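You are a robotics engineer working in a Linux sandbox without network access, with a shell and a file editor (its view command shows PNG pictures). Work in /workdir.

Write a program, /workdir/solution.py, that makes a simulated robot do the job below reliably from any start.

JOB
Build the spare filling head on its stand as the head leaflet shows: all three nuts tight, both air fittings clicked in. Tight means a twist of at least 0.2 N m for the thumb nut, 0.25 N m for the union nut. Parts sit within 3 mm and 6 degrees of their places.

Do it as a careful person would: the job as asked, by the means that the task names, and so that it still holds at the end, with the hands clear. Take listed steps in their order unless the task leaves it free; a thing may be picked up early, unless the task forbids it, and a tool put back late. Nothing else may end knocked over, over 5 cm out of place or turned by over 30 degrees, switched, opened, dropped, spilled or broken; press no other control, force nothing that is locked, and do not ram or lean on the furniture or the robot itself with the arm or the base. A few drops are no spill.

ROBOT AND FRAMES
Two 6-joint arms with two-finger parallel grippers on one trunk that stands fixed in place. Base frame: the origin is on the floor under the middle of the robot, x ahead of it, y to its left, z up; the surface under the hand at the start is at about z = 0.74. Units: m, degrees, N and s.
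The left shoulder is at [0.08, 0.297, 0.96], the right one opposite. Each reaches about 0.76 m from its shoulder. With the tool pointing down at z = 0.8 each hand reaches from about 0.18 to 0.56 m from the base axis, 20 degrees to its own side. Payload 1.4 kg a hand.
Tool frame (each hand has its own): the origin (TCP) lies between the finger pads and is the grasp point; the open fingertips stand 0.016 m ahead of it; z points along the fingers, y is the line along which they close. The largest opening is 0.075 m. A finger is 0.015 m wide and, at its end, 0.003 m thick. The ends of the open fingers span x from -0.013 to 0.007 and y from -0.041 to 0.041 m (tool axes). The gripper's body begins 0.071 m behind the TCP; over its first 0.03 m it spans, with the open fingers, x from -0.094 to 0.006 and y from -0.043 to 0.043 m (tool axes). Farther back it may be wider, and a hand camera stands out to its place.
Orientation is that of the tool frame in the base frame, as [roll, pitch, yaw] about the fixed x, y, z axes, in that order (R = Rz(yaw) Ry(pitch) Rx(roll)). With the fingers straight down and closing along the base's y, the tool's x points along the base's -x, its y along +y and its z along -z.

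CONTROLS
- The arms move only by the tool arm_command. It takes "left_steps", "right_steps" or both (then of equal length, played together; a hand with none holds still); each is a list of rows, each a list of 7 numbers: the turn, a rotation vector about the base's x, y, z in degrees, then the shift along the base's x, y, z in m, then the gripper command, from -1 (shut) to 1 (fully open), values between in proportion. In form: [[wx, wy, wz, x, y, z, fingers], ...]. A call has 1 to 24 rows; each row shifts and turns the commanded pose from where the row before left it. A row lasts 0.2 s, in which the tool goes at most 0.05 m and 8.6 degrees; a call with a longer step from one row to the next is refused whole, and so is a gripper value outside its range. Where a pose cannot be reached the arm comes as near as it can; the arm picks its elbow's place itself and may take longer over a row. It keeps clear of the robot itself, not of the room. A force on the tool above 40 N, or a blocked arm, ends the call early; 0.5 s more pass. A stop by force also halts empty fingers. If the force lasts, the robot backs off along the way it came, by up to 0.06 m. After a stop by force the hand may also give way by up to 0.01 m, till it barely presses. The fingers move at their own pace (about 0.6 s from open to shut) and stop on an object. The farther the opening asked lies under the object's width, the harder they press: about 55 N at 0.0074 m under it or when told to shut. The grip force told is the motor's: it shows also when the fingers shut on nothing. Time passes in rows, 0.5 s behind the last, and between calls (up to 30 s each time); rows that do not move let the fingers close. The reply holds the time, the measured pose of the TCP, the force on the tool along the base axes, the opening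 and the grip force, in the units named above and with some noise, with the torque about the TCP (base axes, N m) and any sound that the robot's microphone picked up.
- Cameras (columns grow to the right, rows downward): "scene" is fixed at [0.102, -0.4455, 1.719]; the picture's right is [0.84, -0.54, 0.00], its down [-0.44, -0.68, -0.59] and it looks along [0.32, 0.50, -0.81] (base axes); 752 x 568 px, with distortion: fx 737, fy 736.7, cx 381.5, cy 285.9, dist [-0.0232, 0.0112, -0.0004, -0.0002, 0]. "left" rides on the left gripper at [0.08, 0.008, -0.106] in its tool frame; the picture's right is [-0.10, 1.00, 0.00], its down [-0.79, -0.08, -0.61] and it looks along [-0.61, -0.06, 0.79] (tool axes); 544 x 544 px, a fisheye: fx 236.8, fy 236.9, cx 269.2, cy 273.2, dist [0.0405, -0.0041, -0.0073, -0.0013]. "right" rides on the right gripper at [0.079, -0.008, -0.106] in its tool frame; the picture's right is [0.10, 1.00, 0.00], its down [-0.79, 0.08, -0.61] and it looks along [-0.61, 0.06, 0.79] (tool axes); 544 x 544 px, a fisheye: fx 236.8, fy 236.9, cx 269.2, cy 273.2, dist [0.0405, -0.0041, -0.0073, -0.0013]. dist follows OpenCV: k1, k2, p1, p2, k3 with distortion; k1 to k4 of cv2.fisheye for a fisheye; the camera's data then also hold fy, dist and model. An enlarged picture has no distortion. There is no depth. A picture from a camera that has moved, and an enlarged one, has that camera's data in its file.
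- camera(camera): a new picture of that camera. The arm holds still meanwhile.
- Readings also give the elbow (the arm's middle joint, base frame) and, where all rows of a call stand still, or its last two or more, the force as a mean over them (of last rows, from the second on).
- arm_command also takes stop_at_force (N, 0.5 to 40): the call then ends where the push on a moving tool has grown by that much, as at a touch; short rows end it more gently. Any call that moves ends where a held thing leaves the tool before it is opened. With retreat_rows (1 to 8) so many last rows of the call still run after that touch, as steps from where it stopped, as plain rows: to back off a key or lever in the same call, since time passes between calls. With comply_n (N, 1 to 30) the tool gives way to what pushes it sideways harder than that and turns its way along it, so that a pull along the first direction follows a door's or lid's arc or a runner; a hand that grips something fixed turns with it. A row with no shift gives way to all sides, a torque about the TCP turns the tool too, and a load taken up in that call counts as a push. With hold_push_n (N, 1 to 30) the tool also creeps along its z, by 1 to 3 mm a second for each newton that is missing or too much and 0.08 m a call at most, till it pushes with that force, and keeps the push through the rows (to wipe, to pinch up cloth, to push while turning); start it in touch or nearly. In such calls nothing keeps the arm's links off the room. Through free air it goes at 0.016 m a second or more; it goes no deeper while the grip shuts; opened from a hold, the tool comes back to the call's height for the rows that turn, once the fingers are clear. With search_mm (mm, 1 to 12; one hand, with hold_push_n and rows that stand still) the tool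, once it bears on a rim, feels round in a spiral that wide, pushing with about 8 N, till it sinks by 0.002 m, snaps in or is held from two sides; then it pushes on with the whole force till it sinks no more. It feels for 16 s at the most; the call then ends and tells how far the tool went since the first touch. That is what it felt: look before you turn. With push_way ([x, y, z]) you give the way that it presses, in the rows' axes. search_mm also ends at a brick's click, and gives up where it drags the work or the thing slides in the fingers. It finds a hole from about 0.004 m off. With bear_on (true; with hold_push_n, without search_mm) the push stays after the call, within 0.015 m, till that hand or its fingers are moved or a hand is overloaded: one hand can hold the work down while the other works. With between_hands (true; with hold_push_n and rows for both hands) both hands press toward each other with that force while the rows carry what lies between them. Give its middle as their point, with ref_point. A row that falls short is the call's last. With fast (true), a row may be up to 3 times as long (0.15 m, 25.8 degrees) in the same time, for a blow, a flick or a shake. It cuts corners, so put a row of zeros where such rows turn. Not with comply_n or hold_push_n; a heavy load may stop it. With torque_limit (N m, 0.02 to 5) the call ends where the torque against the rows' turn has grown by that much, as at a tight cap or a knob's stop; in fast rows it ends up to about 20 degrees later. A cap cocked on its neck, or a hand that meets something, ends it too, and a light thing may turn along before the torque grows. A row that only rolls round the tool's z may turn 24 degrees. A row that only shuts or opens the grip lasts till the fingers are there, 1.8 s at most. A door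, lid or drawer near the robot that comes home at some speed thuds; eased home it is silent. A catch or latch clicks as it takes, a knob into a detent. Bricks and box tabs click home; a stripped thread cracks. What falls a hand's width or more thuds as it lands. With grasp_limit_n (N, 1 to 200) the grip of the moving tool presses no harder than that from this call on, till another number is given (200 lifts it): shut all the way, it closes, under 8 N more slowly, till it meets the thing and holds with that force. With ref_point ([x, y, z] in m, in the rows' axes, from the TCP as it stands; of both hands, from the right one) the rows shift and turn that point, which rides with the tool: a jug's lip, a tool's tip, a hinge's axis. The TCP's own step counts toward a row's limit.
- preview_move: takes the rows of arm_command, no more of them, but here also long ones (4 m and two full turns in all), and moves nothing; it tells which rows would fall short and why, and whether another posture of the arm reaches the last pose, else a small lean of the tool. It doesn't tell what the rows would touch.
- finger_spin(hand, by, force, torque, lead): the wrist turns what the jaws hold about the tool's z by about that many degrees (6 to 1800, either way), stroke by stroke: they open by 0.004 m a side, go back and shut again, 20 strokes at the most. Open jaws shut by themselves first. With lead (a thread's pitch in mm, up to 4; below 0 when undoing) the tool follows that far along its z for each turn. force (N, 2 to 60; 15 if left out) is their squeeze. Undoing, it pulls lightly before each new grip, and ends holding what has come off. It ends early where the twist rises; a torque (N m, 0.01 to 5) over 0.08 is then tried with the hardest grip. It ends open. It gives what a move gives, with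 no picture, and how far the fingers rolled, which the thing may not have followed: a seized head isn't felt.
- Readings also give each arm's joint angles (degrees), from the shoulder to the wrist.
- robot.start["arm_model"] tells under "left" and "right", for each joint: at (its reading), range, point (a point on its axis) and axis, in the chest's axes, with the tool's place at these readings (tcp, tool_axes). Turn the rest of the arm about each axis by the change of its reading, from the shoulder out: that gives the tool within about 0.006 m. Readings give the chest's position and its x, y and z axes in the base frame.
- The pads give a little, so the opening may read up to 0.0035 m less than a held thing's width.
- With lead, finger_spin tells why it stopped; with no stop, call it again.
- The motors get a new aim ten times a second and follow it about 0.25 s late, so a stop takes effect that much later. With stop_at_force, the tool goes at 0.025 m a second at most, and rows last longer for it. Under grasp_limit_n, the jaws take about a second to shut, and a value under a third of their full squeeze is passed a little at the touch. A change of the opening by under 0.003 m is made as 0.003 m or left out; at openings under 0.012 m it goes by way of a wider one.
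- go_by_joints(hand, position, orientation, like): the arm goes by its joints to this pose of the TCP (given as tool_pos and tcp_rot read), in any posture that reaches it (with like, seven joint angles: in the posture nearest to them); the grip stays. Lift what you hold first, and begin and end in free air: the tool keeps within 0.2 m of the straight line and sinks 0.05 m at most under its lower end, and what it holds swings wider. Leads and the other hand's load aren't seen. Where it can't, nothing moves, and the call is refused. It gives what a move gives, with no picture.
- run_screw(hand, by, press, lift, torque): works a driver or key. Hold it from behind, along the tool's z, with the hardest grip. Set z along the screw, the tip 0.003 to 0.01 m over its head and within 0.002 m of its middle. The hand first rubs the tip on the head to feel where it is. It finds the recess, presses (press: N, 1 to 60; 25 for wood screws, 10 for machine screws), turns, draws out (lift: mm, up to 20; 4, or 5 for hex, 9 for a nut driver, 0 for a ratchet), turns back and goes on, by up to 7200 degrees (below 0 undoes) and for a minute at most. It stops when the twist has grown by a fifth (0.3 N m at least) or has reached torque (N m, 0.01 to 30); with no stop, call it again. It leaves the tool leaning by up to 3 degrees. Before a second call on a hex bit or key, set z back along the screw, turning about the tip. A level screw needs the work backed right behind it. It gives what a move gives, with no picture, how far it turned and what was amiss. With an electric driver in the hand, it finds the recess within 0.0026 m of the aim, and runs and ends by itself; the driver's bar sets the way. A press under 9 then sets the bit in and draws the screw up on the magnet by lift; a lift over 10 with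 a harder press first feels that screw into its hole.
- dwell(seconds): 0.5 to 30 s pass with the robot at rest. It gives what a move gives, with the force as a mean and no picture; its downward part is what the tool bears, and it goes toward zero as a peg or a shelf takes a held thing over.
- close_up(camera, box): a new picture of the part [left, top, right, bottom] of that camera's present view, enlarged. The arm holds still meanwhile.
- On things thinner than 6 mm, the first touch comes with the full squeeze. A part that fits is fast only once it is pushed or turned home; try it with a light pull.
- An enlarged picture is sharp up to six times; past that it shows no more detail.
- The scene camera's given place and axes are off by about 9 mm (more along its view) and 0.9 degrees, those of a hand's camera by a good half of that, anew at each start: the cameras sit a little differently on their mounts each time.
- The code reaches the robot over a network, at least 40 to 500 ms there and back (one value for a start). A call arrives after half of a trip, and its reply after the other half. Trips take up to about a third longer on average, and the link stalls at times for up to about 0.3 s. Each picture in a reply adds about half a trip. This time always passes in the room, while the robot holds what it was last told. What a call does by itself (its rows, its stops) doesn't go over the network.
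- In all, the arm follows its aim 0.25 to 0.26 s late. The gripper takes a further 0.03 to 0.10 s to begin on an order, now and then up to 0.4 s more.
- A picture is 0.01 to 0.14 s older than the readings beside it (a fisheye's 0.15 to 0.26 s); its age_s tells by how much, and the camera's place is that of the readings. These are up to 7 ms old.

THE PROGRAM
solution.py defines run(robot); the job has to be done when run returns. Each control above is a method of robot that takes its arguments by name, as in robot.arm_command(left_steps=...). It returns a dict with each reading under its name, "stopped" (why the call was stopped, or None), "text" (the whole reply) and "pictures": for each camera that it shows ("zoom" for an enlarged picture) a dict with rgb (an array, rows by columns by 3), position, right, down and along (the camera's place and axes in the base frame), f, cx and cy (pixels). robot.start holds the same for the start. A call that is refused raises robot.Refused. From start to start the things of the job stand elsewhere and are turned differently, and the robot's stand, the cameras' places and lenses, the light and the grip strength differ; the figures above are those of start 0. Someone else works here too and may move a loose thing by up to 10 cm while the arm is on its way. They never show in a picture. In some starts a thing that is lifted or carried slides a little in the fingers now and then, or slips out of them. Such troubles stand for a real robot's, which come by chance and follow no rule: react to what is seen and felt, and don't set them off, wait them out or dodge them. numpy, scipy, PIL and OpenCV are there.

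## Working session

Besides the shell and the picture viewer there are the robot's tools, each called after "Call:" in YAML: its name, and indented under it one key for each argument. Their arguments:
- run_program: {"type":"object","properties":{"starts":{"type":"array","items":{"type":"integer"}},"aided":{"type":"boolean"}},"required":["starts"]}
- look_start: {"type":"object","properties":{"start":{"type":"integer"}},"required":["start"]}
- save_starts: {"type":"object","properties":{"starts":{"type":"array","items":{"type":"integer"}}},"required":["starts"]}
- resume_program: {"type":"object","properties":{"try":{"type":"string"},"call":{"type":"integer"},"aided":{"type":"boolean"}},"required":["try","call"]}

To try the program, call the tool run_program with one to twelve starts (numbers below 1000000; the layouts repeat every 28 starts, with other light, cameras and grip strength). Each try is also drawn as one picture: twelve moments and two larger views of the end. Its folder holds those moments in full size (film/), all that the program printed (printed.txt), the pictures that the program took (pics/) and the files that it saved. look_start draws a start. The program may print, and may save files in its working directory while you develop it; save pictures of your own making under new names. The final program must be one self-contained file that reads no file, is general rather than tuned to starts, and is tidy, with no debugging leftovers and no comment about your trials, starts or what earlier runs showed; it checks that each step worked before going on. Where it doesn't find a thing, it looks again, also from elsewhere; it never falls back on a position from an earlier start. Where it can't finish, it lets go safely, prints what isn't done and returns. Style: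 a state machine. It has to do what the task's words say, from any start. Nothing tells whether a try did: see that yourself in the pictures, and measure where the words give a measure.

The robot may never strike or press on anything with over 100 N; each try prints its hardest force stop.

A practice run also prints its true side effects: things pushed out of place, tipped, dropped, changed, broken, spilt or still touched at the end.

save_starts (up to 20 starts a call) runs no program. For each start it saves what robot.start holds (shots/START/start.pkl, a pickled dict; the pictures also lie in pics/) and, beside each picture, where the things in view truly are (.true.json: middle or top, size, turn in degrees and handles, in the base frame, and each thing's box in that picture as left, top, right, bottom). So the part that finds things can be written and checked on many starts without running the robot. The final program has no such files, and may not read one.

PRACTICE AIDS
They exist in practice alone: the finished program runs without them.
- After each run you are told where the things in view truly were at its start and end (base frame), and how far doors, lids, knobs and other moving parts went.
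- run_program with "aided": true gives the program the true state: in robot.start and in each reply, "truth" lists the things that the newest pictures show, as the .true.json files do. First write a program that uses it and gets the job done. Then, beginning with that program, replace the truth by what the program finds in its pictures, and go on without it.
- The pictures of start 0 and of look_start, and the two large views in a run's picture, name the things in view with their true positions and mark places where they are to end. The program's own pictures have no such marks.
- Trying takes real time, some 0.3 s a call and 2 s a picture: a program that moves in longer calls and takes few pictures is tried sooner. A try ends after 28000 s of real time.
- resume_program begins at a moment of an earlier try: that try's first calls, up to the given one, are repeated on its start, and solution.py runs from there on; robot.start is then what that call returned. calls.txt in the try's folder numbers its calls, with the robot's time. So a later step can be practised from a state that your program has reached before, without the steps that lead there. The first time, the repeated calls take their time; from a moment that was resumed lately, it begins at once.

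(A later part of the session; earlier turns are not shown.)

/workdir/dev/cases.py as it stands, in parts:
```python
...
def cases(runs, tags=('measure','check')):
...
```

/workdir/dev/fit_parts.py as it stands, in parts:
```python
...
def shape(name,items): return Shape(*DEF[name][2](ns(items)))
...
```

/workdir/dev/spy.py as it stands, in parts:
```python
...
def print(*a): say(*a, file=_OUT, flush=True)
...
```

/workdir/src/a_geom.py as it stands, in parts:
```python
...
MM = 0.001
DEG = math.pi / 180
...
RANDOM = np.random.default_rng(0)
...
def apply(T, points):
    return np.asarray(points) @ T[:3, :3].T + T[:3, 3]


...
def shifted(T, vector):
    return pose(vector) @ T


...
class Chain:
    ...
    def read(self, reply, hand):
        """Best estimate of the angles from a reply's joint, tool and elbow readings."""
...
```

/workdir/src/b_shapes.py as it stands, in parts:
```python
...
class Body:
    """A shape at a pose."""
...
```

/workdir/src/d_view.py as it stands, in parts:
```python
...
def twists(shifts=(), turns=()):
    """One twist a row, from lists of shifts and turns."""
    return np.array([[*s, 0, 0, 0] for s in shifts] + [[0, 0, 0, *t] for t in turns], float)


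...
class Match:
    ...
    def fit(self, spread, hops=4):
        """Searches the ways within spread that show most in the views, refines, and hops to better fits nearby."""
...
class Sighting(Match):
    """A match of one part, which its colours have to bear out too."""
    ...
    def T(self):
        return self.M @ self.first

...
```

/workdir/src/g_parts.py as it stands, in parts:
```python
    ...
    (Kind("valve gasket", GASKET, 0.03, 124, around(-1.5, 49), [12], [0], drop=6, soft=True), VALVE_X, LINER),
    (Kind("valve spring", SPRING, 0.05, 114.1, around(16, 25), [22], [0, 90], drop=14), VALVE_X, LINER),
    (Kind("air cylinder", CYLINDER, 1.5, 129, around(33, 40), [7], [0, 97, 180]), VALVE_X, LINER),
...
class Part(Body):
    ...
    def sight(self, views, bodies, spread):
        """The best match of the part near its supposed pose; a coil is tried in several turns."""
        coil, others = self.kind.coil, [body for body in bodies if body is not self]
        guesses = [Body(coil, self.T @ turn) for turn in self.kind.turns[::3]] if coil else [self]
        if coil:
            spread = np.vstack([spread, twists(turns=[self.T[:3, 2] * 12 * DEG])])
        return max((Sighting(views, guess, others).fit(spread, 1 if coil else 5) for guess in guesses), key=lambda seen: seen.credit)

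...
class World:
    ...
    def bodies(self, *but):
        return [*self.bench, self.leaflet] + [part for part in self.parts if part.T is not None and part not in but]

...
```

```bash
cd /workdir; cat dev/cases.py dev/exp2.py dev/mk.sh dev/show.sh dev/ov.sh dev/par.sh dev/sim_plan.py; cat dev/spy.py dev/spy_job.py; ls runs | tail -20
```

```text
exec(open('/workdir/dev/lib.py').read())
import re
def cases(runs, tags=('measure','check')):
    for r in runs:
        errs={}
        for l in open(f'/workdir/runs/{r}/dev.txt'):
            m=re.search(r'#(\d+).*true-est \[([^\]]*)\] tilt (\d+)',l)
            if m: errs[int(m[1])]=(np.array(m[2].split(),float)*MM,int(m[3]))
        with open(f'/workdir/runs/{r}/log.pkl','rb') as f:
            while True:
                try: it=pickle.load(f)
                except Exception: break
                if it[0]=='views' and it[3] in tags and it[4] in errs and it[1]:
                    w=World()
                    for p,(T,s) in zip(w.parts,it[6]): p.T,p.seated=T,s
                    if len(it)>7: w.leaflet.T=it[7]
                    yield r,it[4],it[3],unpack_all(it),w,w.parts[it[5]],errs[it[4]]
@spy(Job, 'check')
def _(orig, self):
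    p = self.part
    try: return orig(self)
    finally:
        m = _LAST['seen']; d, w = gap(p.kind.nearest(p.seat, p.T), p.T)
        print('  checked', _save(self, m.views, p, 'check'), p.kind.name, _sup(m), 'off', d / MM, w / DEG, _true(self, p))
Job.MOST_TROUBLES = 10
#!/bin/bash
# usage: mk.sh [extra files]; RES=runs/NNN_startS/ck/N.pkl
cd /workdir; cat src/*.py dev/spy.py dev/spy_job.py "$@" > solution.py; echo "RESUME='/workdir/$RES'" >> solution.py; python -c "compile(open('solution.py').read(),'s','exec')"
python dev/lint.py
#!/bin/bash
# usage: show.sh RUN [from-call [to-call]]
awk -v a=${2:-0} -v b=${3:-999999} '/^[A-Z_]+ call /{c=$3} c>=a && c<=b' /workdir/runs/$1/dev.txt | grep -v "^found\|fingers \[0.0[0-9]\]\|${X:-settle}" | sed -e 's/  */ /g; s/\[ /[/g; s/ \]/]/g; s/; the commanded pose is now the measured one//; s/mm [0-9.]*°//g; s/ cpu [0-9]*//; s/ yaw [-0-9]*//; s/true-est/err/' | sed -E 's/([0-9]\.[0-9])[0-9]([] ])/\1\2/g; s#([lrs] 0\.[0-9]+)/[0-9]+#\1#g; s/(moved \[[^]]*\]) \[[^]]*\]/\1/' | cut -c1-${W:-200}
#!/bin/bash
# usage: ov.sh RUN n1 n2 ... -> dev/o.png
python - "$@" <<'P'
import sys,cv2,numpy as np
ims=[]
run=None
for a in sys.argv[1:]:
    if '_' in a: run=a
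    else: ims.append(cv2.imread('/workdir/runs/%s/ov/%03d.jpg'%(run,int(a))))
rows=[[]]
for im in ims:
    if sum(i.shape[1] for i in rows[-1])+im.shape[1]>1340: rows.append([])
    rows[-1].append(im)
rows=[np.hstack(r) for r in rows]; w=max(r.shape[1] for r in rows)
cv2.imwrite('/workdir/dev/o.png',np.vstack([np.pad(r,((0,0),(0,w-r.shape[1]),(0,0))) for r in rows]))
P
#!/bin/bash
# usage: par.sh script args...  (splits args over two processes)
export OMP_NUM_THREADS=1 OPENBLAS_NUM_THREADS=1
s=$1; shift; a=(); b=(); i=0; for x in "$@"; do if ((i++%2)); then b+=($x); else a+=($x); fi; done
python $s ${a[@]} > /tmp/pa.txt 2>&1 & python $s ${b[@]} > /tmp/pb.txt 2>&1; wait; cat /tmp/pa.txt /tmp/pb.txt
from fake import *
for s in map(int,sys.argv[1:]):
    robot,cal,arms,world=setup(s); P=Planner(arms,cal,world); t0=time.time(); out=[]
    def do(m):
        a=m.arm; p=m.part; a.opening=a.grip=m.opening; T=p.T@m.grip
        q=a.solve(shifted(T,EZ*HOVER)); r1=P.route(a,q); a.q=a.solve(T); a.carry(p); a.q=q; a.opening=a.grip=m.width
        q=a.solve(shifted(m.place,EZ*(P.entry(p)-p.kind.drop if m.final else HOVER))); r2=P.route(a,q); a.q=q; a.carry(None); p.T=m.goal; p.seated=m.final; p.handled+=1
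        r3=P.route(a,PARK); a.q=PARK
        out.append('%s%s:%s%.0f/%.0f(%.1f)%s'%('' if m.final else '~',p.kind.name.split()[-1],a.hand[0],np.degrees(np.arccos(-T[2,2].clip(-1,1))),np.degrees(np.arccos(-m.place[2,2].clip(-1,1))),m.cost,''.join('!%d'%i for i,r in enumerate((r1,r2,r3)) if r is None)))
    for p in world.parts[4:]:
        if p.T is not None and P.in_the_way(p):
            m=P.stage(p)
            do(m) if m else out.append('CANTSTAGE '+p.kind.name)
    for p in world.parts:
        if p.T is None: continue
        for k in range(4):
            m=P.plan(p)
            if m is None: break
            do(m)
            if m.final: break
        if not p.seated: out.append('FAIL '+p.kind.name); p.T=p.drawn; p.seated=True
    print(s,' '.join(out),'%.0fs'%(time.time()-t0))


# ---- dev instrumentation ----
import pickle, time, os, traceback
np.set_printoptions(precision=2, suppress=True, linewidth=220)
cv2.setNumThreads(1)
LOG = open('log.pkl', 'wb')
def dump(*item):
    pickle.dump(item, LOG); LOG.flush()
_OUT = open('dev.txt', 'w'); say = print
def print(*a): say(*a, file=_OUT, flush=True)
def slim(reply): return {k: v for k, v in reply.items() if k not in ('truth', 'pictures')}
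def spy(cls, name):
    def deco(f):
        orig = getattr(cls, name)
        setattr(cls, name, lambda self, *a, **k: f(orig, self, *a, **k))
    return deco
@spy(Arm, 'send')
def _(orig, self, aims, **k):
    import sys
    q0, aim0 = self.q, self.aim
    try: return orig(self, aims, **k)
    finally: dump('send', sys._getframe(2).f_code.co_name, self.hand, q0, aim0, np.array(aims), self.q, slim(self.reply), self.part and self.part.kind.name, k)
@spy(Arm, 'glide')
def _(orig, self, postures, *a, **k):
    q0 = self.q; d = self.drag.copy()
    orig(self, postures, *a, **k); dump('glide', self.hand, q0, np.array(postures), self.q, d, a, k, self.part and self.part.kind.name)
@spy(Arm, 'nudge')
def _(orig, self, step):
    q0 = self.q; d = self.kick.copy()
    orig(self, step); dump('nudge', self.hand, q0, step, self.q, d, self.part and self.part.kind.name)
@spy(Arm, 'settle')
def _(orig, self, goal, point, *a, **k):
    t0 = self.reply['t']; e0 = apply(goal, point) - apply(self.T, point)
    ok = orig(self, goal, point, *a, **k)
    print('   settle', self.hand, ok, e0 / MM, '->', (apply(goal, point) - apply(self.T, point)) / MM, gap(self.T, goal)[1] / DEG, '%.1fs' % (self.reply['t'] - t0)); return ok
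def pack(v): return dict(png=cv2.imencode('.png', v.rgb)[1], lens=vars(v.lens), told=v.told, T=v.T, camera=v.camera)


def _overlay(view, bodies, others, size=400):
    s = size / view.rgb.shape[0]; im = cv2.resize((255 * (view.rgb / 255) ** 0.8).astype(np.uint8), None, fx=s, fy=s, interpolation=cv2.INTER_AREA)
    for b, c in bodies:
        e = view.edges(b, others, 7)
        if len(e):
            p = np.rint((view.draw(b.T, e)[1] + 0.5) * s - 0.5).astype(int); im[p[:, 1].clip(0, im.shape[0] - 1), p[:, 0].clip(0, im.shape[1] - 1)] = c
    return im
_N = [0]; _CALLS = [0]; _TRUTH = {}
os.makedirs('ov', exist_ok=True)
def _save(job, views, part, tag):
    _N[0] += 1
    if views: cv2.imwrite('ov/%03d.jpg' % _N[0], np.hstack([_overlay(v, [(b, (255, 0, 255)) for b in job.world.fixed(part)] + [(part, (0, 255, 0))] * (part.T is not None), job.world.bodies()) for v in views])[..., ::-1], [cv2.IMWRITE_JPEG_QUALITY, 93, cv2.IMWRITE_JPEG_SAMPLING_FACTOR, cv2.IMWRITE_JPEG_SAMPLING_FACTOR_444])
    dump('views', [pack(v) for v in views], {h: (a.q, a.opening, a.frames()) for h, a in job.arms.items()}, tag, _N[0], job.world.parts.index(part), [(p.T, p.seated) for p in job.world.parts], job.world.leaflet.T)
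    return '#%d' % _N[0]
class _Robot:
    def __init__(s, r): s._r = r; s.start = r.start; s.Refused = r.Refused
    def __getattr__(s, n):
        if n.startswith('_'): raise AttributeError(n)
        def f(**k):
            _CALLS[0] += 1; r = getattr(s._r, n)(**k)
            if r.get('truth'): _TRUTH['now'] = r['truth']
            odd = {a: b for a, b in r.items() if not a.startswith(('left_', 'right_', 'chest', 'left joints', 'right joints')) and a not in ('t', 'text', 'pictures', 'truth') and not a.startswith(('stopped in', 'stops so')) and b}
            if odd: print('   !!', _CALLS[0], odd)
            if 't' in r: _TRUTH['t'] = r['t']
            return r
        return f
def _things():
    t = _TRUTH.get('now') or []
    return t['things'] if isinstance(t, dict) else t
def _true(job, part):
    if 'W' not in _TRUTH or part.T is None: return ''
    c = [(apply(_TRUTH['W'], t['centre']) - part.middle, t) for t in _things() if t['name'] == part.kind.name]
    if not c: return ''
    d, t = min(c, key=lambda x: norm(x[0])); return 'true-est %s tilt %s yaw %.0f foot %.0f' % ((d / MM).round(1), t['tilt'], t['yaw'], t['foot_top_z'][0] * 1000 - 740)
_LAST = {}
@spy(Match, 'fit')
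def _(orig, self, *a):
    _LAST['match'] = orig(self, *a); return _LAST['match']
@spy(Part, 'adopt')
def _(orig, self, seen):
    _LAST['seen'] = seen; return orig(self, seen)
def _sup(m): return 'sup %.2f %.2f/%d' % (m.support, m.credit, m.count)
@spy(Eyes, 'register')
def _(orig, self, views, *a):
    ok = orig(self, views, *a); m = _LAST['match']
    _LAST.setdefault('reg', []).append('%s%s %.2f/%d %.1fmm %.1f°' % (views[0].camera[0], '' if ok else '(NO)', m.support, m.count, norm(m.twist[:3]) / MM, norm(m.twist[3:]) / DEG)); return ok
@spy(Job, 'measure')
def _(orig, self, part, *a, **k):
    _LAST['reg'] = []
    try: return orig(self, part, *a, **k)
    finally:
        m = _LAST['seen']; d, w = gap(part.kind.nearest(part.seat, part.T), part.T)
        print('  measure', _save(self, m.views, part, 'measure'), '|'.join(_LAST['reg']), _sup(m), 'moved', m.twist[:3] / MM, m.twist[3:] / DEG, 'off', d / MM, w / DEG, _true(self, part))
@spy(Job, 'eye_on')
def _(orig, self, arm, part, *a):
    _LAST['seen'] = None; ok = orig(self, arm, part, *a); m = _LAST['seen']
    if m is None: print('  eye_on blind'); return ok
    print('  eye_on', _save(self, m.views, part, 'eye'), ok, _sup(m), m.twist[:3] / MM, m.twist[3:] / DEG, _true(self, part)); return ok
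@spy(Arm, 'press')
def _(orig, self, postures, point, *a, **k):
    orig(self, postures, point, *a, **k); p = self.part
    print('   press', np.array(a[:1]), np.array(a[1:2]) / DEG, 'F', self.reply[self.hand + '_wrist_force'], *(('off', (p.T[:3, 3] - p.seat[:3, 3]) / MM, gap(p.kind.nearest(p.seat, p.T), p.T)[1] / DEG, _true(None, p)) if p else (apply(self.T, point) / MM,)))
@spy(Arm, 'fingers')
def _(orig, self, *a):
    orig(self, *a); print('   fingers', np.array(a), '%.1f' % (self.opening / MM), self.reply[self.hand + '_grasp_force'])
@spy(Arm, 'stroke')
def _(orig, self, postures, *a, **k):
    r = np.nan
    try: r = orig(self, postures, *a, **k); return r
    finally: print('   stroke %s %.2f' % (self.hand[0], r), '%d/%d' % (abs(postures - self.q).sum(1).argmin(), len(postures) - 1), 'M', self.reply[self.hand + '_moment'][2], _true(_LAST['job'], _LAST['job'].part).split(']')[-1])
class _Pickler(pickle.Pickler):
    def persistent_id(self, o):
        if isinstance(o, _Robot): return 'robot'
        if isinstance(o, Kind): return 'k%d' % [s[0] for s in STEPS].index(o)
        if isinstance(o, Shape): return 's' + next(n for n, v in globals().items() if v is o)
        if isinstance(o, View): return 'none'
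def _wrap_state(name):
    @spy(Job, name)
    def _(orig, self):
        m = self.move
        print(name.upper(), 'call', _CALLS[0], 't', _TRUTH.get('t'), 'cpu %.0f' % time.process_time(), *((m.part.kind.name, m.arm.hand, 'final' if m.final else 'stage %s' % (m.goal[:3, 3] / MM).round(), 'cost %.1f' % m.cost + 'T' * int(m.tight), 'tilt %.0f' % (math.acos(np.clip(-m.place[2, 2], -1, 1)) / DEG)) if name == 'reach' else ()))
        os.makedirs('ck', exist_ok=True)
        with open('ck/%d.pkl' % _CALLS[0], 'wb') as f: _Pickler(f).dump((name, _flat(self), _TRUTH))
        return orig(self)
def _flat(job):
    P = job.world.parts; m = job.move
    return dict(job={k: v for k, v in vars(job).items() if isinstance(v, (int, float, bool, np.ndarray))},
                cal={k: v for k, v in vars(job.calibration).items() if k != 'chains'},
                arms={h: ({k: v for k, v in vars(a).items() if k not in ('robot', 'calibration', 'chain', 'part', 'reply', 'mate')}, a.part and P.index(a.part)) for h, a in job.arms.items()},
                eyes=(job.eyes.mounts, job.eyes.scene), leaflet=job.world.leaflet.T,
                parts=[{k: v for k, v in vars(p).items() if k not in ('kind', 'shape', 'host', 'drawn')} for p in P],
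                move=m and {**vars(m), 'part': P.index(m.part), 'arm': m.arm.hand})
def _restore(robot, path):
    name, d, tr = pickle.load(open(path, 'rb')); _TRUTH.update(tr); now = robot.start
    robot.start = pickle.load(open(os.path.dirname(os.path.dirname(path)) + '/start.pkl', 'rb')); job = Job(robot); P = job.world.parts
    vars(job).update(d['job']); vars(job.calibration).update(d['cal']); job.eyes.mounts, job.eyes.scene = d['eyes']; job.world.leaflet.T = d['leaflet']
    for p, v in zip(P, d['parts']): vars(p).update(v)
    for h, (v, i) in d['arms'].items(): vars(job.arms[h]).update(v); job.arms[h].part = None if i is None else P[i]; job.arms[h].commanded = v.get('commanded', job.arms[h].chain.tool(v['aim']))
    if d['move']: job.move = Move(**{**d['move'], 'part': P[d['move']['part']], 'arm': job.arms[d['move']['arm']]})
    for a in job.arms.values(): a.reply = now if 't' in now else a.reply
    _CALLS[0] = int(os.path.basename(path)[:-4]); return job, State[name.upper()]
def run(robot):
    robot = _Robot(robot)
    for st in State:
        if hasattr(Job, st.name.lower()): _wrap_state(st.name.lower())
    if robot.start.get('t') == 0:
        job, state = Job(robot), State.ORIENT
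        _TRUTH['now'] = robot.start.get('truth')
        g = [t for t in _things() if 'gasket' in t['name']]
        if g: _TRUTH['W'] = inv(hinge(2, -90 * DEG, [*(np.round((np.array(g[0]['centre'][:2]) + [.145, .27]) / .05) * .05 + [.015, .02]), .74]))
    else:
        job, state = _restore(robot, RESUME)
    pickle.dump(robot.start, open('start.pkl', 'wb'))
    _LAST['job'] = job
    try: job.run(state)
    except Exception: print(traceback.format_exc()); say(traceback.format_exc()[-200:])
    say('done', sum(p.done for p in job.world.parts), 'troubles', job.troubles, 'cpu %.0f' % time.process_time(), 'MB', __import__('resource').getrusage(0).ru_maxrss // 1024)
@spy(Finder, 'accept')
def _(orig, self, part, T):
    sc = self.template(part.kind).scores(self.charts, T[None])[0]; orig(self, part, T)
    _LAST.setdefault('acc', []).append('%s %d %s%s' % (part.kind.name.split()[-1], sc * 100, (part.middle / MM).round().astype(int).tolist(), '' if T[2, 2] > .995 else T[:3, 2].round(2).tolist()))
@spy(Finder, 'search')
def _(orig, self, *a):
    _LAST['acc'] = []; orig(self, *a); print('  reg', '|'.join(_LAST['reg'][-9:])); print('  found', len(self.charts), ' | '.join(_LAST['acc']), 'MISSING', [p.kind.name for p in self.world.parts if p.T is None])
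@spy(Finder, 'chart')
def _(orig, self, views):
    orig(self, views)
    if len(views) > 1: dump('chart', [pack(v) for v in views], {h: (a.q, a.opening, a.frames()) for h, a in _LAST['job'].arms.items()}, _CALLS[0])
019_start16
019_start18
019_start2
019_start3
019_start4
019_start5
019_start7
019_start9
020_start0
020_start3
020_start4
020_start5
021_start0
022_start0
023_start11
023_start16
023_start18
023_start3
023_start5
023_start6
```

```bash
cd /workdir; cat src/i_find.py src/j_plan.py
```

```text
# --------------------------------------------------------------------------
# Finding the loose parts, however they lie
# --------------------------------------------------------------------------

class Chart:
    """The views from one place, projected from there onto the table's plane."""
    STEP, CORNER, SIZE = 1.25 * MM, (-560 * MM, -320 * MM), (976, 592)

    def __init__(self, views, bodies):
        self.eye = views[0].eye.astype(np.float32)
        points = self.points()
        self.cover, self.paint = np.zeros(points.shape[:2], np.float32), np.zeros(points.shape[:2], np.uint8)
        self.add([*bodies, *views[0].screens])
        tone, detail = None, np.zeros(points.shape[:2], np.float32)
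        for view in views:
            pixels = view.pixels(points).astype(np.float32)
            down, right = np.gradient(pixels, axis=(0, 1))
            fine = np.sqrt(abs(right[..., 0] * down[..., 1] - right[..., 1] * down[..., 0])) * view.lens.covers(pixels, 4)
            layer = sample(view.tone, cv2.resize(pixels, self.SIZE))
            tone, better = layer if tone is None else tone, fine > detail
            if better.any():
                layer += np.median((tone[::2, ::2] - layer[::2, ::2])[better][::7], 0)
                cv2.copyTo(layer, cv2.resize(better.astype(np.uint8), self.SIZE), tone)
            detail = np.maximum(detail, fine)
        self.weight = np.clip(cv2.erode(detail, np.ones((3, 3))) - 0.7, 0, 1)
        bare = (self.paint == BEIGE) & (self.weight > 0)
        self.codes = PALETTE.codes(tone - np.median(tone[::2, ::2][bare | ~bare.any()], 0))
        self.edges = [cv2.GaussianBlur(edge_field(tone, shrink), (0, 0), 0.6) for shrink in (1, 2)]

    def points(self):
        """The table's points under every second pixel."""
        xs, ys = (low + (np.arange(0, size, 2) + 0.5) * self.STEP for low, size in zip(self.CORNER, self.SIZE))
        return np.stack([*np.meshgrid(xs, ys), np.zeros((len(ys), len(xs)))], -1)

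    def add(self, bodies):
        """Notes what these bodies hide, and the paint that they show."""
        rays = unit(self.points() - self.eye)
        depth, paint, _ = (found.reshape(self.cover.shape) for found in cast(bodies, self.eye, rays.reshape(-1, 3)))
        height = self.eye[2] + depth * rays[..., 2]
        first = height > self.cover - 0.1 * MM
        self.cover[first], self.paint[first] = height[first], paint[first]

    def locate(self, x, y, z):
        """For some points: their pixels, their indices in the whole and in the halved chart, and how well they are seen."""
        stretch = self.eye[2] / np.maximum(self.eye[2] - z, 0.02)
        pixels = [np.clip((eye - low + (along - eye) * stretch) / self.STEP, 0, size - 1)
                  for along, eye, low, size in zip((x, y), self.eye, self.CORNER, self.SIZE)]
        columns, rows = ((along + 0.5).astype(np.int32) for along in pixels)
        cells = (rows >> 1) * self.cover.shape[1] + (columns >> 1)
        return pixels, rows * self.SIZE[0] + columns, cells, self.weight.take(cells) * (self.cover.take(cells) < z + 3 * MM)

    def paints_agree(self, points, paints):
        _, spots, cells, weight = self.locate(*points)
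        return PALETTE.evidence(self.codes.take(spots), paints, self.paint.take(cells)), weight

    def edges_agree(self, points, along, rough):
        pixels, _, _, weight = self.locate(*points)
        x, y = (along[k] * (points[2] - self.eye[2]) - (points[k] - self.eye[k]) * along[2] for k in (0, 1))
        field = cv2.remap(self.edges[rough], *[(p + 0.5) / (1 + rough) - 0.5 for p in pixels], cv2.INTER_LINEAR)
        return (field[..., 0] * (y * y - x * x) - field[..., 1] * 2 * x * y) / (x * x + y * y + 1e-12), weight


class Template:
    """Edge and paint samples of a kind of part, as seen from all round."""
    COUNT = 64

    def __init__(self, kind):
        self.kind, shape = kind, kind.shape
        share = (np.arange(120 if kind.folds else 18) + 0.5) / (120 if kind.folds else 18)
        polar, turn = (np.arccos(1 - 2 * share), np.arange(120) * 2.39996) if kind.folds else (share * math.pi, 0)
        self.looks = np.stack([np.sin(polar) * np.cos(turn), np.sin(polar) * np.sin(turn), np.cos(polar)], 1)
        edges, spots, paints = [], [], []
        for look in self.looks:
            eye = shape.middle + 0.45 * look
            rows = shape.edges(eye, shape.radius / 12)
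            rows = rows[in_sight(rows[:, :3], eye, [Body(shape, pose())])]
            length = np.linalg.norm(np.cross(rows[:, 3:], look), axis=1).cumsum()
            edges.append(rows[np.searchsorted(length, np.linspace(0, length[-1], self.COUNT, endpoint=False))].T)
            rays = unit(RANDOM.uniform(shape.low, shape.high, (12 * self.COUNT, 3)) - eye)
            depth, paint = shape.cast(eye, rays)
            met = np.resize(np.flatnonzero(np.isfinite(depth)), self.COUNT)
            spots.append((eye + rays[met] * depth[met, None]).T)
            paints.append(paint[met])
        self.edges, self.spots, self.paints = np.float32(edges), np.float32(spots), np.array(paints)
        self.paint = np.bincount(self.paints.ravel(), np.where(np.isin(self.paints, (STEEL, DARK)), 1, 3).ravel()).argmax()

    def agreement(self, chart, poses, rough):
        """For each pose, the sums of how well edges and paints agree with a chart, and of their weights."""
        some = slice(None, None, 3 if rough else 1)
        look = np.einsum("pij,pi->pj", poses[:, :3, :3], chart.eye - poses[:, :3, 3]) - self.kind.shape.middle
        if not self.kind.folds:
            poses = poses @ hinge(2, np.arctan2(look[:, 1], look[:, 0]))
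            look[:, 0] = np.hypot(look[:, 0], look[:, 1])
        nearest = (look @ self.looks.T).argmax(1)
        R, shift, rows = np.float32(poses[:, :3, :3]), np.float32(poses[:, :3, 3:]), self.edges[nearest, :, some]
        points, along, spots = (np.ascontiguousarray(array.swapaxes(0, 1)) for array in (
            R @ rows[:, :3] + shift, R @ rows[:, 3:], R @ self.spots[nearest, :, some] + shift))
        edge, edge_weight = chart.edges_agree(points, along, rough)
        paint, paint_weight = chart.paints_agree(spots, self.paints[nearest, some])
        return np.stack([edge * edge_weight, paint * paint_weight, edge_weight, paint_weight]).mean(2)

    def marks(self, charts, poses, rough=False):
        """For each pose: how well edges agree, how well paints agree, and in how many charts' worth it shows."""
        sums, middles = np.zeros((4, len(poses))), apply_each(poses, self.kind.shape.middle[None])[:, 0]
        weights = np.array([chart.weight.take(chart.locate(*middles.T)[2]) for chart in charts])
        for chart, weight in zip(charts, weights):
            near = np.flatnonzero(weight > 0.2)
            for batch in np.array_split(near, 1 + len(near) // 1000) if len(near) else ():
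                sums[:, batch] += self.agreement(chart, poses[batch], rough)
        return np.vstack([sums[:2] / (0.8 * sums[2:] + 0.17 * weights.sum(0) + 0.25), sums[2]])

    def scores(self, charts, poses, rough=False):
        return np.array([1, 0.4, 0]) @ self.marks(charts, poses, rough)


class Finder:
    """Searches charts for the parts whose places are unknown."""
    SURE, LIKELY, LEAST = 0.62, 0.5, 0.38

    def __init__(self, world):
        self.world, self.template = world, functools.cache(Template)
        self.charts, self.refuted = [], []

    def chart(self, views):
        self.charts.append(Chart(views, [self.world.surroundings, self.world.leaflet, *self.world.fixed()]))

    def levels(self, cells):
        """Heights of the known surfaces over some cells: under the carrier plate's level, and on it."""
        eye = EZ * 100
        rays = unit(cells - eye)
        for floor, roof in ((-MM, 0.05), (0.095, 0.105)):
            bodies = [body for body in self.world.bodies() if body.shape in SHELVES and body.middle[2] < roof]
            height = eye[2] + cast(bodies, eye, rays.reshape(-1, 3))[0].reshape(rays.shape[:-1]) * rays[..., 2]
            yield np.where((floor < height) & (height < roof), height, -1)

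    def places(self, step, paint, height, around):
        """Points on the known surfaces near which the charts show this paint at this height."""
        cells, places = self.world.grid(step), []
        for level in self.levels(cells):
            points, shown, seen = cells + EZ * level[..., None], 0, 0
            for chart in self.charts:
                evidence, weight = chart.paints_agree(np.moveaxis(points + EZ * height, -1, 0), paint)
                shown, seen = shown + weight * (evidence > 0.15), seen + weight
            near = ndimage.maximum_filter(shown > 0.45 * seen + 0.1, 1 + 2 * int(around / step))
            places.append(points[near & (level > -1)])
        return np.vstack(places)

    def seeds(self, kind, rest):
        """The most promising poses of a kind of part that rests in this way, from a coarse grid."""
        step, upright, template = max(3 * MM, kind.shape.radius / 14), abs(rest[2, 2]) > 0.99, self.template(kind)
        size, poses, scores = np.ptp(apply(rest, kind.points), axis=0), [], []
        places = self.places(step, template.paint, 0.8 * size[2], size[:2].min() / (2 if upright else 4))
        period = 360 / (kind.folds or 360) if upright else 360
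        for turn in np.arange(0, period, 15 if kind.shape.radius < 0.1 else 10):
            tried = np.tile(hinge(2, turn * DEG) @ rest, (len(places), 1, 1))
            tried[:, :3, 3] += places
            score = template.scores(self.charts, tried, True)
            best = np.argsort(-score)[:60]
            poses, scores = poses + list(tried[best]), scores + list(score[best])
        poses, scores, chosen = np.reshape(poses, (-1, 4, 4)), np.array(scores), []
        while len(chosen) < 16 and np.isfinite(scores).any():
            chosen.append(scores.argmax())
            scores[kind.apart(poses, poses[chosen[-1]]) < 2.5 * step] = -np.inf
        return poses[chosen]

    def climb(self, kind, poses, size, free):
        """Improves poses by random steps of about this size: along the table, or in all ways if free."""
        template, count = self.template(kind), 16
        scale = np.array([1, 1, 0.6 * free, *np.array([free, free, 1]) * 1.3 / kind.shape.radius])
        for share in np.geomspace(size, 0.4 * MM, 14 if free else 9):
            steps = RANDOM.normal(size=(len(poses) * count, 6)) * scale * share
            steps[::count] = 0
            tried = np.repeat(poses, count, 0)
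            middles = apply_each(tried, kind.shape.middle[None])[:, 0] + steps[:, :3]
            tried[:, :3, :3] = Rotation.from_rotvec(steps[:, 3:]).as_matrix() @ tried[:, :3, :3]
            tried[:, :3, 3] = middles - tried[:, :3, :3] @ kind.shape.middle
            if free:
                tried[:, 2, 3] = np.maximum(tried[:, 2, 3], -(tried[:, 2, :3] @ kind.points.T).min(1))
            scores = template.scores(self.charts, tried).reshape(-1, count)
            poses = tried[np.arange(len(poses)) * count + scores.argmax(1)]
        order = np.argsort(-scores.max(1))
        return poses[order], scores.max(1)[order]

    def best(self, kind, seeds):
        """The pose near these seeds that agrees best with the charts and is not within anything, and its score."""
        if not len(seeds):
            return None, 0
        poses, scores = self.climb(kind, seeds, max(2.5 * MM, kind.shape.radius / 14), False)
        leaning, gains = self.climb(kind, poses[:8], 2.5 * MM, True)
        poses, scores = np.concatenate([poses, leaning]), np.concatenate([scores, gains - 0.06])
        for refuted_kind, T in self.refuted:
            scores[(kind.apart(poses, T) < 8 * MM) & (refuted_kind is kind)] -= 0.08
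        for twin in self.world.loose():
            scores[(kind.apart(poses, twin.T) < 8 * MM) & (twin.kind is kind)] = 0
        for index in np.argsort(-scores):
            points = apply(poses[index], kind.points)
            if clearance(points[None], np.zeros(len(points)), self.world.bodies(), MM)[0] > -3 * MM:
                return poses[index], scores[index]
        return None, 0

    def accept(self, part, T):
        part.T = T
        for chart in self.charts:
            chart.add([part])

    def search(self, former):
        """Places the missing parts, the plain cases and the large parts first; former poses serve as hints."""
        parts = sorted(self.world.parts, key=lambda part: -part.shape.radius)
        for thorough, part in itertools.product((False, True), parts):
            kind = part.kind
            if part.T is None and (thorough or not (kind.click or self.template(kind).paint == STEEL)):
                seeds = [*self.seeds(kind, kind.rests[0]), *[T for was, T in former.items() if was.kind is kind]]
                T, score = self.best(kind, np.array(seeds))
                if thorough and score < self.LIKELY:
                    T, score = self.best(kind, np.array(seeds + [T for rest in kind.rests[1:] for T in self.seeds(kind, rest)]))
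                if score > (self.LEAST if thorough else self.SURE):
                    self.accept(part, T)

    def gone(self, views):
        """The loose parts whose places these views show well, and empty."""
        self.charts, gone = [], []
        for view in views:
            self.chart([view])
        charts = self.charts
        for part in self.world.loose():
            points = apply(part.T, part.kind.points)
            self.charts = [chart for chart in charts if chart.locate(*points.T)[3].mean() > 0.45
                           and in_sight(points, chart.eye, [p for p in self.world.loose() if p is not part]).mean() > 0.8]
            if self.charts and self.climb(part.kind, part.T[None], 2 * MM, False)[1][0] < 0.1:
                gone.append(part)
        self.charts = []
        return gone


# --------------------------------------------------------------------------
# Planning: grips, places to set a part down, and ways through the air
# --------------------------------------------------------------------------

PARK = np.array([0, -40, 35, 75, 0, 0]) * DEG
HOVER = 28 * MM


@dataclasses.dataclass
class Move:
    """One carry of a part: the tool's poses at both ends, and the part's pose at the end."""
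    cost: float
    part: Part
    arm: Arm
    width: float
    opening: float
    grip: np.ndarray
    place: np.ndarray
    goal: np.ndarray
    final: bool
    tight: bool = False
    origin: np.ndarray = None
    setbacks: int = 0


class Planner:
    MARGINS = np.array([9, 5.5, 3]) * MM
    SKEWS = np.array([0, -22, 22, -44, 44]) * DEG
    ROOMY, AIRY = 8 * MM, 18 * MM

    def __init__(self, arms, calibration, world):
        self.arms, self.calibration, self.world = arms, calibration, world

    def slack(self, arm, postures, opening, bodies, enough, floor=None, load=()):
        """How far the arm keeps clear beyond its margins; fingertips may come down to a floor."""
        centres, radii = arm_balls(arm.frames(postures), opening, load)
        if floor is not None:
            centres[..., 2] += np.clip(floor + 9 * MM - centres[..., 2], 0, 4.5 * MM) * (radii < 2.6 * MM)
        return clearance(centres, radii, [*bodies, self.world.surroundings, Body(TRUNK, self.calibration.base)], enough)

    def entry(self, part):
        """The height over its seat at which a part is well clear of what it goes into."""
        lifts = np.arange(0, 140, 2) * MM
        points = apply(part.drawn, part.kind.points) + lifts[:, None, None] * EZ
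        far = clearance(points, np.zeros(points.shape[1]), self.world.before(part), 20 * MM)
        return lifts[far < 11 * MM].max()

    def effort(self, arm, tools, lifts):
        """How awkward these tool poses are for an arm, and its postures there at each lift."""
        postures = arm.solve(np.stack([shifted(tools, EZ * lift) for lift in lifts], -3))
        room = arm.chain.room(postures).min(-1)
        cost = 2 * np.maximum(0, 1 - room / (22 * DEG)) ** 2 + postures[..., 0, 4:] ** 2 @ [0.5, 0.25]
        return np.where(room > 4.5 * DEG, cost, np.inf), postures

    def tools(self, part, T, skews):
        """For each grip of a part at pose T: the tool's poses, and how far each is askew to a lying part."""
        grips = part.kind.grips[0][:, None]
        if part.kind.folds or abs(T[2, 2]) > 0.9:
            return T @ part.kind.turns @ grips, np.zeros(len(part.kind.turns))
        tools = T @ hinge(2, bearing(T[2, :2]) + np.array([0, math.pi])) @ grips
        tools, skews = np.repeat(tools @ pose(PAD), len(skews), 1), np.tile(skews, 2)
        tools[..., :3, :3] = hinge(2, skews)[:, :3, :3] @ tools[..., :3, :3]
        return tools @ pose(-PAD), abs(skews)

    def holds(self, arm, part, T, lift, bodies=None, seat=False, wanted=True):
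        """For each grip of a part at pose T: the least cost, the tool's pose, the opening and if it is a tight place."""
        _, widths, costs = part.kind.grips
        tools, skews = self.tools(part, T, self.SKEWS if T is part.T else [0])
        cost, postures = self.effort(arm, tools, np.linspace(0, 1, 3) ** 1.5 * lift)
        cost[(abs(tools[..., 2, 1]) > 0.2) | (tools[..., 2, 2] > 0.2) | ~np.reshape(wanted, (-1, 1))] = np.inf
        cost += ((np.arccos(np.clip(-tools[..., 2, 2], -1, 1)) - 20 * DEG) / ((40 if seat else 60) * DEG)) ** 2
        cost += costs[:, None] + skews / (11 * DEG)
        spans = (widths[:, None] + 16 * MM * np.sin(skews)) / np.cos(skews)
        openings, tight = np.zeros(cost.shape), np.zeros(cost.shape, bool)
        for span in np.unique(spans[np.isfinite(cost) & (spans < OPEN - 6 * MM)]) if bodies is not None else ():
            chosen, tried = np.nonzero(np.isfinite(cost) & (spans == span)), np.minimum(span + 2 * self.MARGINS, OPEN)
            slack = np.array([self.slack(arm, postures[chosen].reshape(-1, 6), opening, bodies, self.ROOMY,
                                         part.floor(T)).reshape(-1, 3).min(1) for opening in tried])
            crowding = 2 * (1 - slack / self.ROOMY) ** 2 + [[0], [0.3 * (not seat)], [2]] - np.minimum(slack, 0) / MM
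            crowding[slack < -2 * MM * (T is part.T)] = np.inf
            cost[chosen] += crowding.min(0)
            openings[chosen], tight[chosen] = tried[crowding.argmin(0)], crowding.min(0) > 1.8
        best = np.arange(len(cost)), cost.argmin(1)
        return cost[best], tools[best], openings[best], tight[best]

    def seat_holds(self, arm, part, bodies):
        T = shifted(part.drawn, EZ * part.kind.drop)
        return self.holds(arm, part, T, self.entry(part) - part.kind.drop, bodies, seat=True)

    @functools.lru_cache(maxsize=40)
    def later_holds(self, arm, part):
        return self.seat_holds(arm, part, self.world.before(part))

    @staticmethod
    def move(part, arm, pick, place, goal, final):
        best = (pick[0] + place[0]).argmin()
        return Move(pick[0][best] + place[0][best], part, arm, part.kind.grips[1][best], pick[2][best],
                    inv(part.T) @ pick[1][best], place[1][best], goal, final, pick[3][best])

    def direct(self, part, bodies):
        """The best move that takes a part straight to its seat; its cost may be infinite."""
        moves = []
        for arm in self.arms.values():
            pick = self.holds(arm, part, part.T, HOVER, bodies)
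            moves.append(self.move(part, arm, pick, self.seat_holds(arm, part, bodies), part.seat, True))
        return min(moves, key=lambda move: move.cost)

    def onward(self, part, T, bodies=None):
        """The cost of taking a part from pose T to its seat when its turn has come."""
        costs = []
        for arm in self.arms.values():
            seat = self.later_holds(arm, part)[0]
            costs.append((self.holds(arm, part, T, HOVER, bodies, wanted=np.isfinite(seat))[0] + seat).min())
        return min(costs)

    def spots(self, part):
        """Free places on the table, each with a cost for how cramped it is."""
        cells = self.world.grid(15 * MM).reshape(-1, 3)
        columns = cells[:, None] + np.array([4, 20, 60])[:, None] * EZ * MM
        things = [body for body in self.world.bodies(part) if body is not self.world.table]
        free = np.minimum(clearance(columns, np.zeros(3), things, 0.2), (cells[:, :2] - self.world.AREA[0]).min(1))
        free -= np.sort(part.shape.high - part.shape.low)[1] / 2
        shoulders = np.array([apply(self.calibration.base, arm.chain.foot) for arm in self.arms.values()])
        away = np.linalg.norm((cells[:, None] - shoulders)[..., :2], axis=-1)
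        cost = 2 * np.maximum(0, 1 - free / (45 * MM)) ** 2
        rank = np.where(free > 12 * MM, cost + (away.min(1) / 0.1 - 3.6) ** 2 + away.max(1) / 0.3, np.inf)
        found = []
        while len(found) < 10 and np.isfinite(rank.min()):
            found.append((cells[rank.argmin()], cost[rank.argmin()]))
            rank[np.linalg.norm(cells - found[-1][0], axis=1) < 60 * MM] = np.inf
        return found

    def stage(self, part, keep_clear=None):
        """The best move that sets a part down where it can be taken to its seat from, or None."""
        bodies = self.world.bodies(part)
        picks = {arm: self.holds(arm, part, part.T, HOVER, bodies) for arm in self.arms.values()}
        picks = {arm: pick for arm, pick in picks.items() if np.isfinite(pick[0]).any()}
        things = [body for body in bodies if body is not self.world.table]
        rests = [rest for rest in part.kind.rests if rest[2, 2] > 0.9 or (abs(rest[2, 2]) < 0.13 and part.T[2, 2] < 0.9)]
        options = []
        for (spot, cramped), rest in itertools.product(self.spots(part) if picks else (), rests):
            period = 360 if rest[2, 2] < 0.9 else 360 // (part.kind.folds or 360)
            for turn in range(0, period, 30):
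                T = hinge(2, turn * DEG, spot) @ rest
                points = apply(T, part.kind.points)
                if clearance(points[None], np.zeros(len(points)), things, 20 * MM)[0] < 10 * MM:
                    continue
                if keep_clear is not None and norm(spot - keep_clear) < 0.15:
                    continue
                onward = self.onward(part, T) if part.T[2, 2] > -0.9 else min(self.onward(part, T), 9)
                for arm, pick in picks.items() if np.isfinite(onward) else ():
                    options.append((cramped + onward + (pick[0] + self.holds(arm, part, T, HOVER)[0]).min(), cramped, arm, T))
        moves, later = [], self.world.before(part) + [p for p in self.world.loose() if p is not part]
        for hope, cramped, arm, T in sorted(options, key=lambda option: option[0])[:40]:
            if not np.isfinite(hope) or len(moves) == 5:
                break
            place = self.holds(arm, part, T, HOVER, bodies, wanted=np.isfinite(picks[arm][0]))
            move = self.move(part, arm, picks[arm], place, T, False)
            if np.isfinite(move.cost) and part.T[2, 2] > -0.9:
                move.cost += cramped + self.onward(part, T, later)
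            if np.isfinite(move.cost):
                moves.append(move)
        return min(moves, key=lambda move: move.cost, default=None)

    def unblock(self, part):
        """A move that takes away the nearest loose part that hems this one in, or None."""
        near = sorted((p for p in self.world.loose() if p is not part), key=lambda p: norm(p.middle - part.middle))
        for hope in (self.direct, self.any_hold):
            for count, neighbour in enumerate(near):
                if np.isfinite(hope(part, self.world.bodies(part, *near[:count + 1])).cost):
                    move = self.stage(neighbour, keep_clear=part.middle)
                    if move:
                        return move
        return None

    def any_hold(self, part, bodies):
        picks = [(arm, self.holds(arm, part, part.T, HOVER, bodies)) for arm in self.arms.values()]
        return min((self.move(part, arm, pick, pick, part.T, False) for arm, pick in picks), key=lambda move: move.cost)

    def in_the_way(self, part):
        """Tells if a loose part has to be moved before the head is built up over it or in front of it."""
        points = abs(apply(part.T, part.kind.points))
        if ((points[:, 0] < 134 * MM) & (points[:, 1] < 42 * MM)).any():
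            return True
        later = self.any_hold(part, self.world.before(part)).cost
        return later > self.any_hold(part, self.world.before(self.world.parts[0])).cost + 1.5

    def plan(self, part):
        """The next move toward seating a part."""
        direct = self.direct(part, self.world.bodies(part))
        staged = self.stage(part) if direct.cost > 6 else None
        if staged and staged.cost < direct.cost + 1 - 2 * part.handled:
            return staged
        return direct if np.isfinite(direct.cost) else self.unblock(part)

    def sweep(self, part):
        """The best stroke round a nut, as a move with a grip for each 10 degrees."""
        angles, options = np.arange(720, 0, -10) * DEG, []
        for arm, (grip, width, _) in itertools.product(self.arms.values(), zip(*part.kind.grips)):
            if grip[0, 2] > -0.1 and grip[2, 2] < -0.49:
                tools, opening = hinge(2, angles) @ grip, min(width + 22 * MM, OPEN)
                postures = arm.solve(part.drawn @ tools)
                friction = abs(np.gradient(postures, 10 * DEG, axis=0)) @ (Arm.STIFFNESS * Arm.DRAG[0])
                free = (arm.chain.room(postures) > 9 * DEG) & (abs(postures[:, 4]) < 65 * DEG) & (friction < 3.5)
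                free &= self.slack(arm, postures, opening, self.world.bodies(part), self.ROOMY, part.kind.seat) > 0
                for run in ndimage.find_objects(ndimage.label(free)[0]):
                    spare = max(0, len(tools[run]) - 17) // 2
                    run = slice(run[0].start + spare, run[0].stop - spare)
                    if len(tools[run]) > 5:
                        cost = 5 * friction[run].mean() - len(tools[run])
                        options.append(Move(cost, part, arm, width, opening, tools[run], None, part.seat, True))
        if not options:
            raise Trouble(f"no room to turn the {part.kind.name}")
        return min(options, key=lambda move: move.cost)

    def ladder(self, arm, q):
        """Ways out of a posture: straight up by more and more, and then also back."""
        T = arm.frames(q)[-1]
        back = (apply(self.calibration.base, arm.chain.foot) - T[:3, 3]) * [1, 1, 0]
        back *= max(0, 1 - 0.3 / norm(back))
        ways, up = [[q]], [q]
        for lift in np.array([25, 55, 95, 140, 190, 245, 300]) * MM:
            if T[2, 3] + lift < 0.36:
                over, aside = (np.clip(arm.solve(shifted(T, EZ * lift + shift)), arm.chain.low + 4 * DEG,
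                                       arm.chain.high - 4 * DEG) for shift in (0, back))
                up = up + [over]
                ways += [up, up + [aside]]
        return ways

    def route(self, arm, goal):
        """Postures that lead an arm to this one clear of everything, or None."""
        mate = arm.mate
        bodies = self.world.bodies(arm.part) + arm_bodies(mate.frames(), mate.opening)
        load = [np.insert(apply(arm.hold, arm.part.kind.points), 3, 0, axis=1)] if arm.part else []

        @functools.cache
        def slack(a, b):
            postures = np.linspace(a, b, 2 + int(max(abs(np.subtract(a, b)) * [3, 3, 2, 1.5, 1, 1]) / (6 * DEG)))
            return self.slack(arm, postures, max(arm.opening, arm.grip), bodies, self.AIRY, load=load).min()

        def length(way):
            return (abs(np.diff(way, axis=0)) / Arm.STRIDE).max(1).sum()

        def climbs(way):
            least = min(slack(way[0], way[0]) - 1.5 * MM, 3 * MM)
            return all(slack(a, b) >= least for a, b in itertools.pairwise(way))

        outs, ins = ([way for way in (list(map(tuple, way)) for way in self.ladder(arm, q)) if climbs(way)]
                     for q in (arm.q, goal))
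        ways = sorted(itertools.product(outs, ins), key=lambda pair: length(pair[0] + pair[1][::-1]))
        for wanted in (self.AIRY, self.AIRY / 2, 2 * MM):
            for out, home in ways:
                if slack(out[-1], home[-1]) >= wanted:
                    return list(np.array(out[1:] + home[::-1]))
        return None
```

```bash
cd /workdir; cat > dev/t.py <<'E'
exec(open('/workdir/dev/cases.py').read())
import time
for r,n,tag,views,w,p,(err,tilt) in cases(['022_start0'],('measure','eye')):
    if p.kind.coil is None: continue
    true=p.middle+err; T0=p.T
    out=[]
    for mode in ('7row6','6x6_6','6x6_3'):
      for rep in range(2):
        t=time.time(); p.T=shifted(T0,err+RANDOM.normal(size=3)*1.5*MM)
        others=[b for b in w.bodies() if b is not p]
        spread=np.diag([2*MM]*3+[2*DEG]*3)
        if mode.startswith('7'): spread=np.vstack([spread, twists(turns=[p.T[:3,2]*12*DEG])])
        else: spread=spread+np.outer(*[np.r_[0,0,0,p.T[:3,2]]]*2)*12*DEG
        m=max((Sighting(views,Body(p.kind.coil,p.T@turn),others).fit(spread,int(mode[-1])) for turn in p.kind.turns[::3]),key=lambda s:s.credit)
        e=apply(m.T,p.shape.middle)-true
        out.append('%s %.2f %s %.0fs'%(mode,m.credit,(e/MM).round(1),time.time()-t))
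    print(n,tag,len(views),' | '.join(out))
E
python dev/t.py
```

```text
(no output)
```

```bash
cd /workdir; grep -n "SPRING" src/*.py | cut -c1-220; sed -i 's/\[22\], \[0, 90\], drop=14), VALVE_X, LINER)/[22], [0, 90], drop=14, coil=SPRING_WIRE), VALVE_X, LINER)/' src/g_parts.py; python dev/t.py
```

```text
src/c_models.py:65:SPRING = Shape(Lathe([(10.4, 0, STEEL), *[(12.4, 5.1 * coil) for coil in range(6)], (10.4, 25.5)]))
src/c_models.py:66:SPRING_WIRE = Shape(Coil(11.5, 1.9, [(0, 1.1), (0.76, 2), (4.91, 23.5), (5.67, 24.4)], STEEL))
src/g_parts.py:84:    (Kind("valve spring", SPRING, 0.05, 114.1, around(16, 25), [22], [0, 90], drop=14), VALVE_X, LINER),
12 eye 1 7row6 0.85 [ 0.1  2.6 -0.3] 2s | 7row6 0.86 [ 0.1  2.6 -0.3] 2s | 6x6_6 0.84 [ 0.1  2.7 -0.4] 2s | 6x6_6 0.84 [ 0.1  2.6 -0.2] 3s | 6x6_3 0.86 [ 0.1  2.7 -0.3] 2s | 6x6_3 0.86 [ 0.1  2.7 -0.3] 2s
13 eye 1 7row6 0.83 [-0.2  1.1  1.5] 2s | 7row6 0.95 [-0.3  2.9  0.1] 2s | 6x6_6 0.91 [-0.3  2.9  0.1] 3s | 6x6_6 0.94 [-0.3  2.9  0.1] 2s | 6x6_3 0.82 [-0.2  1.   1.5] 2s | 6x6_3 0.93 [-0.3  2.9  0.1] 1s
14 measure 3 7row6 0.61 [-0.7  0.7  0.2] 7s | 7row6 0.65 [-0.7  0.6  0.2] 6s | 6x6_6 0.62 [-0.5  0.6 -0. ] 7s | 6x6_6 0.64 [-0.7  0.6  0.2] 7s | 6x6_3 0.61 [-0.5  0.4  0. ] 4s | 6x6_3 0.63 [-0.4  0.6 -0. ] 5s
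15 measure 3 7row6 0.66 [-0.2  0.3 -0.4] 5s | 7row6 0.66 [-0.3  0.5 -0.3] 4s | 6x6_6 0.65 [-0.2  0.3 -0.4] 6s | 6x6_6 0.67 [-0.2  0.5 -0.3] 5s | 6x6_3 0.66 [-0.2  0.3 -0.4] 4s | 6x6_3 0.65 [-0.2  0.3 -0.4] 4s
16 measure 3 7row6 0.63 [-0.1  0.   0. ] 5s | 7row6 0.66 [-0.1 -0.1  0.1] 5s | 6x6_6 0.64 [-0.1  0.   0. ] 6s | 6x6_6 0.65 [-0.1 -0.1  0.1] 6s | 6x6_3 0.65 [-0.2 -0.1  0.1] 4s | 6x6_3 0.66 [-0.1  0.2  0.1] 5s
17 measure 3 7row6 0.35 [-0.6  0.5  4.4] 7s | 7row6 0.37 [-0.1  0.   5.2] 6s | 6x6_6 0.38 [-0.4  0.1  4.8] 6s | 6x6_6 0.37 [-0.5  0.1  4.8] 6s | 6x6_3 0.35 [-0.6  0.2  4.5] 4s | 6x6_3 0.38 [0.  0.1 5.3] 4s
```

```bash
cd /workdir; sed -i 's/fit(spread, 1 if coil else 5)/fit(spread, 2 if coil else 5)/' src/g_parts.py; dev/mk.sh dev/exp2.py; cat runs/023_*/printed.txt runs/022_*/printed.txt | cut -c1-200; free -m; df -h /workdir | tail -1; du -sh runs
```

```text
done 16 troubles 5 cpu 152
done 16 troubles 13 cpu 146
done 16 troubles 5 cpu 123
done 16 troubles 13 cpu 115
done 16 troubles 5 cpu 130
done 16 troubles 5 cpu 136
done 13 troubles 6 cpu 41
               total        used        free      shared  buff/cache   available
Mem:            3984         405        3486          13         327        3579
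Swap:              0           0           0
/dev/vda        252G  5.6G   76G   7% /
4.0G	runs
```

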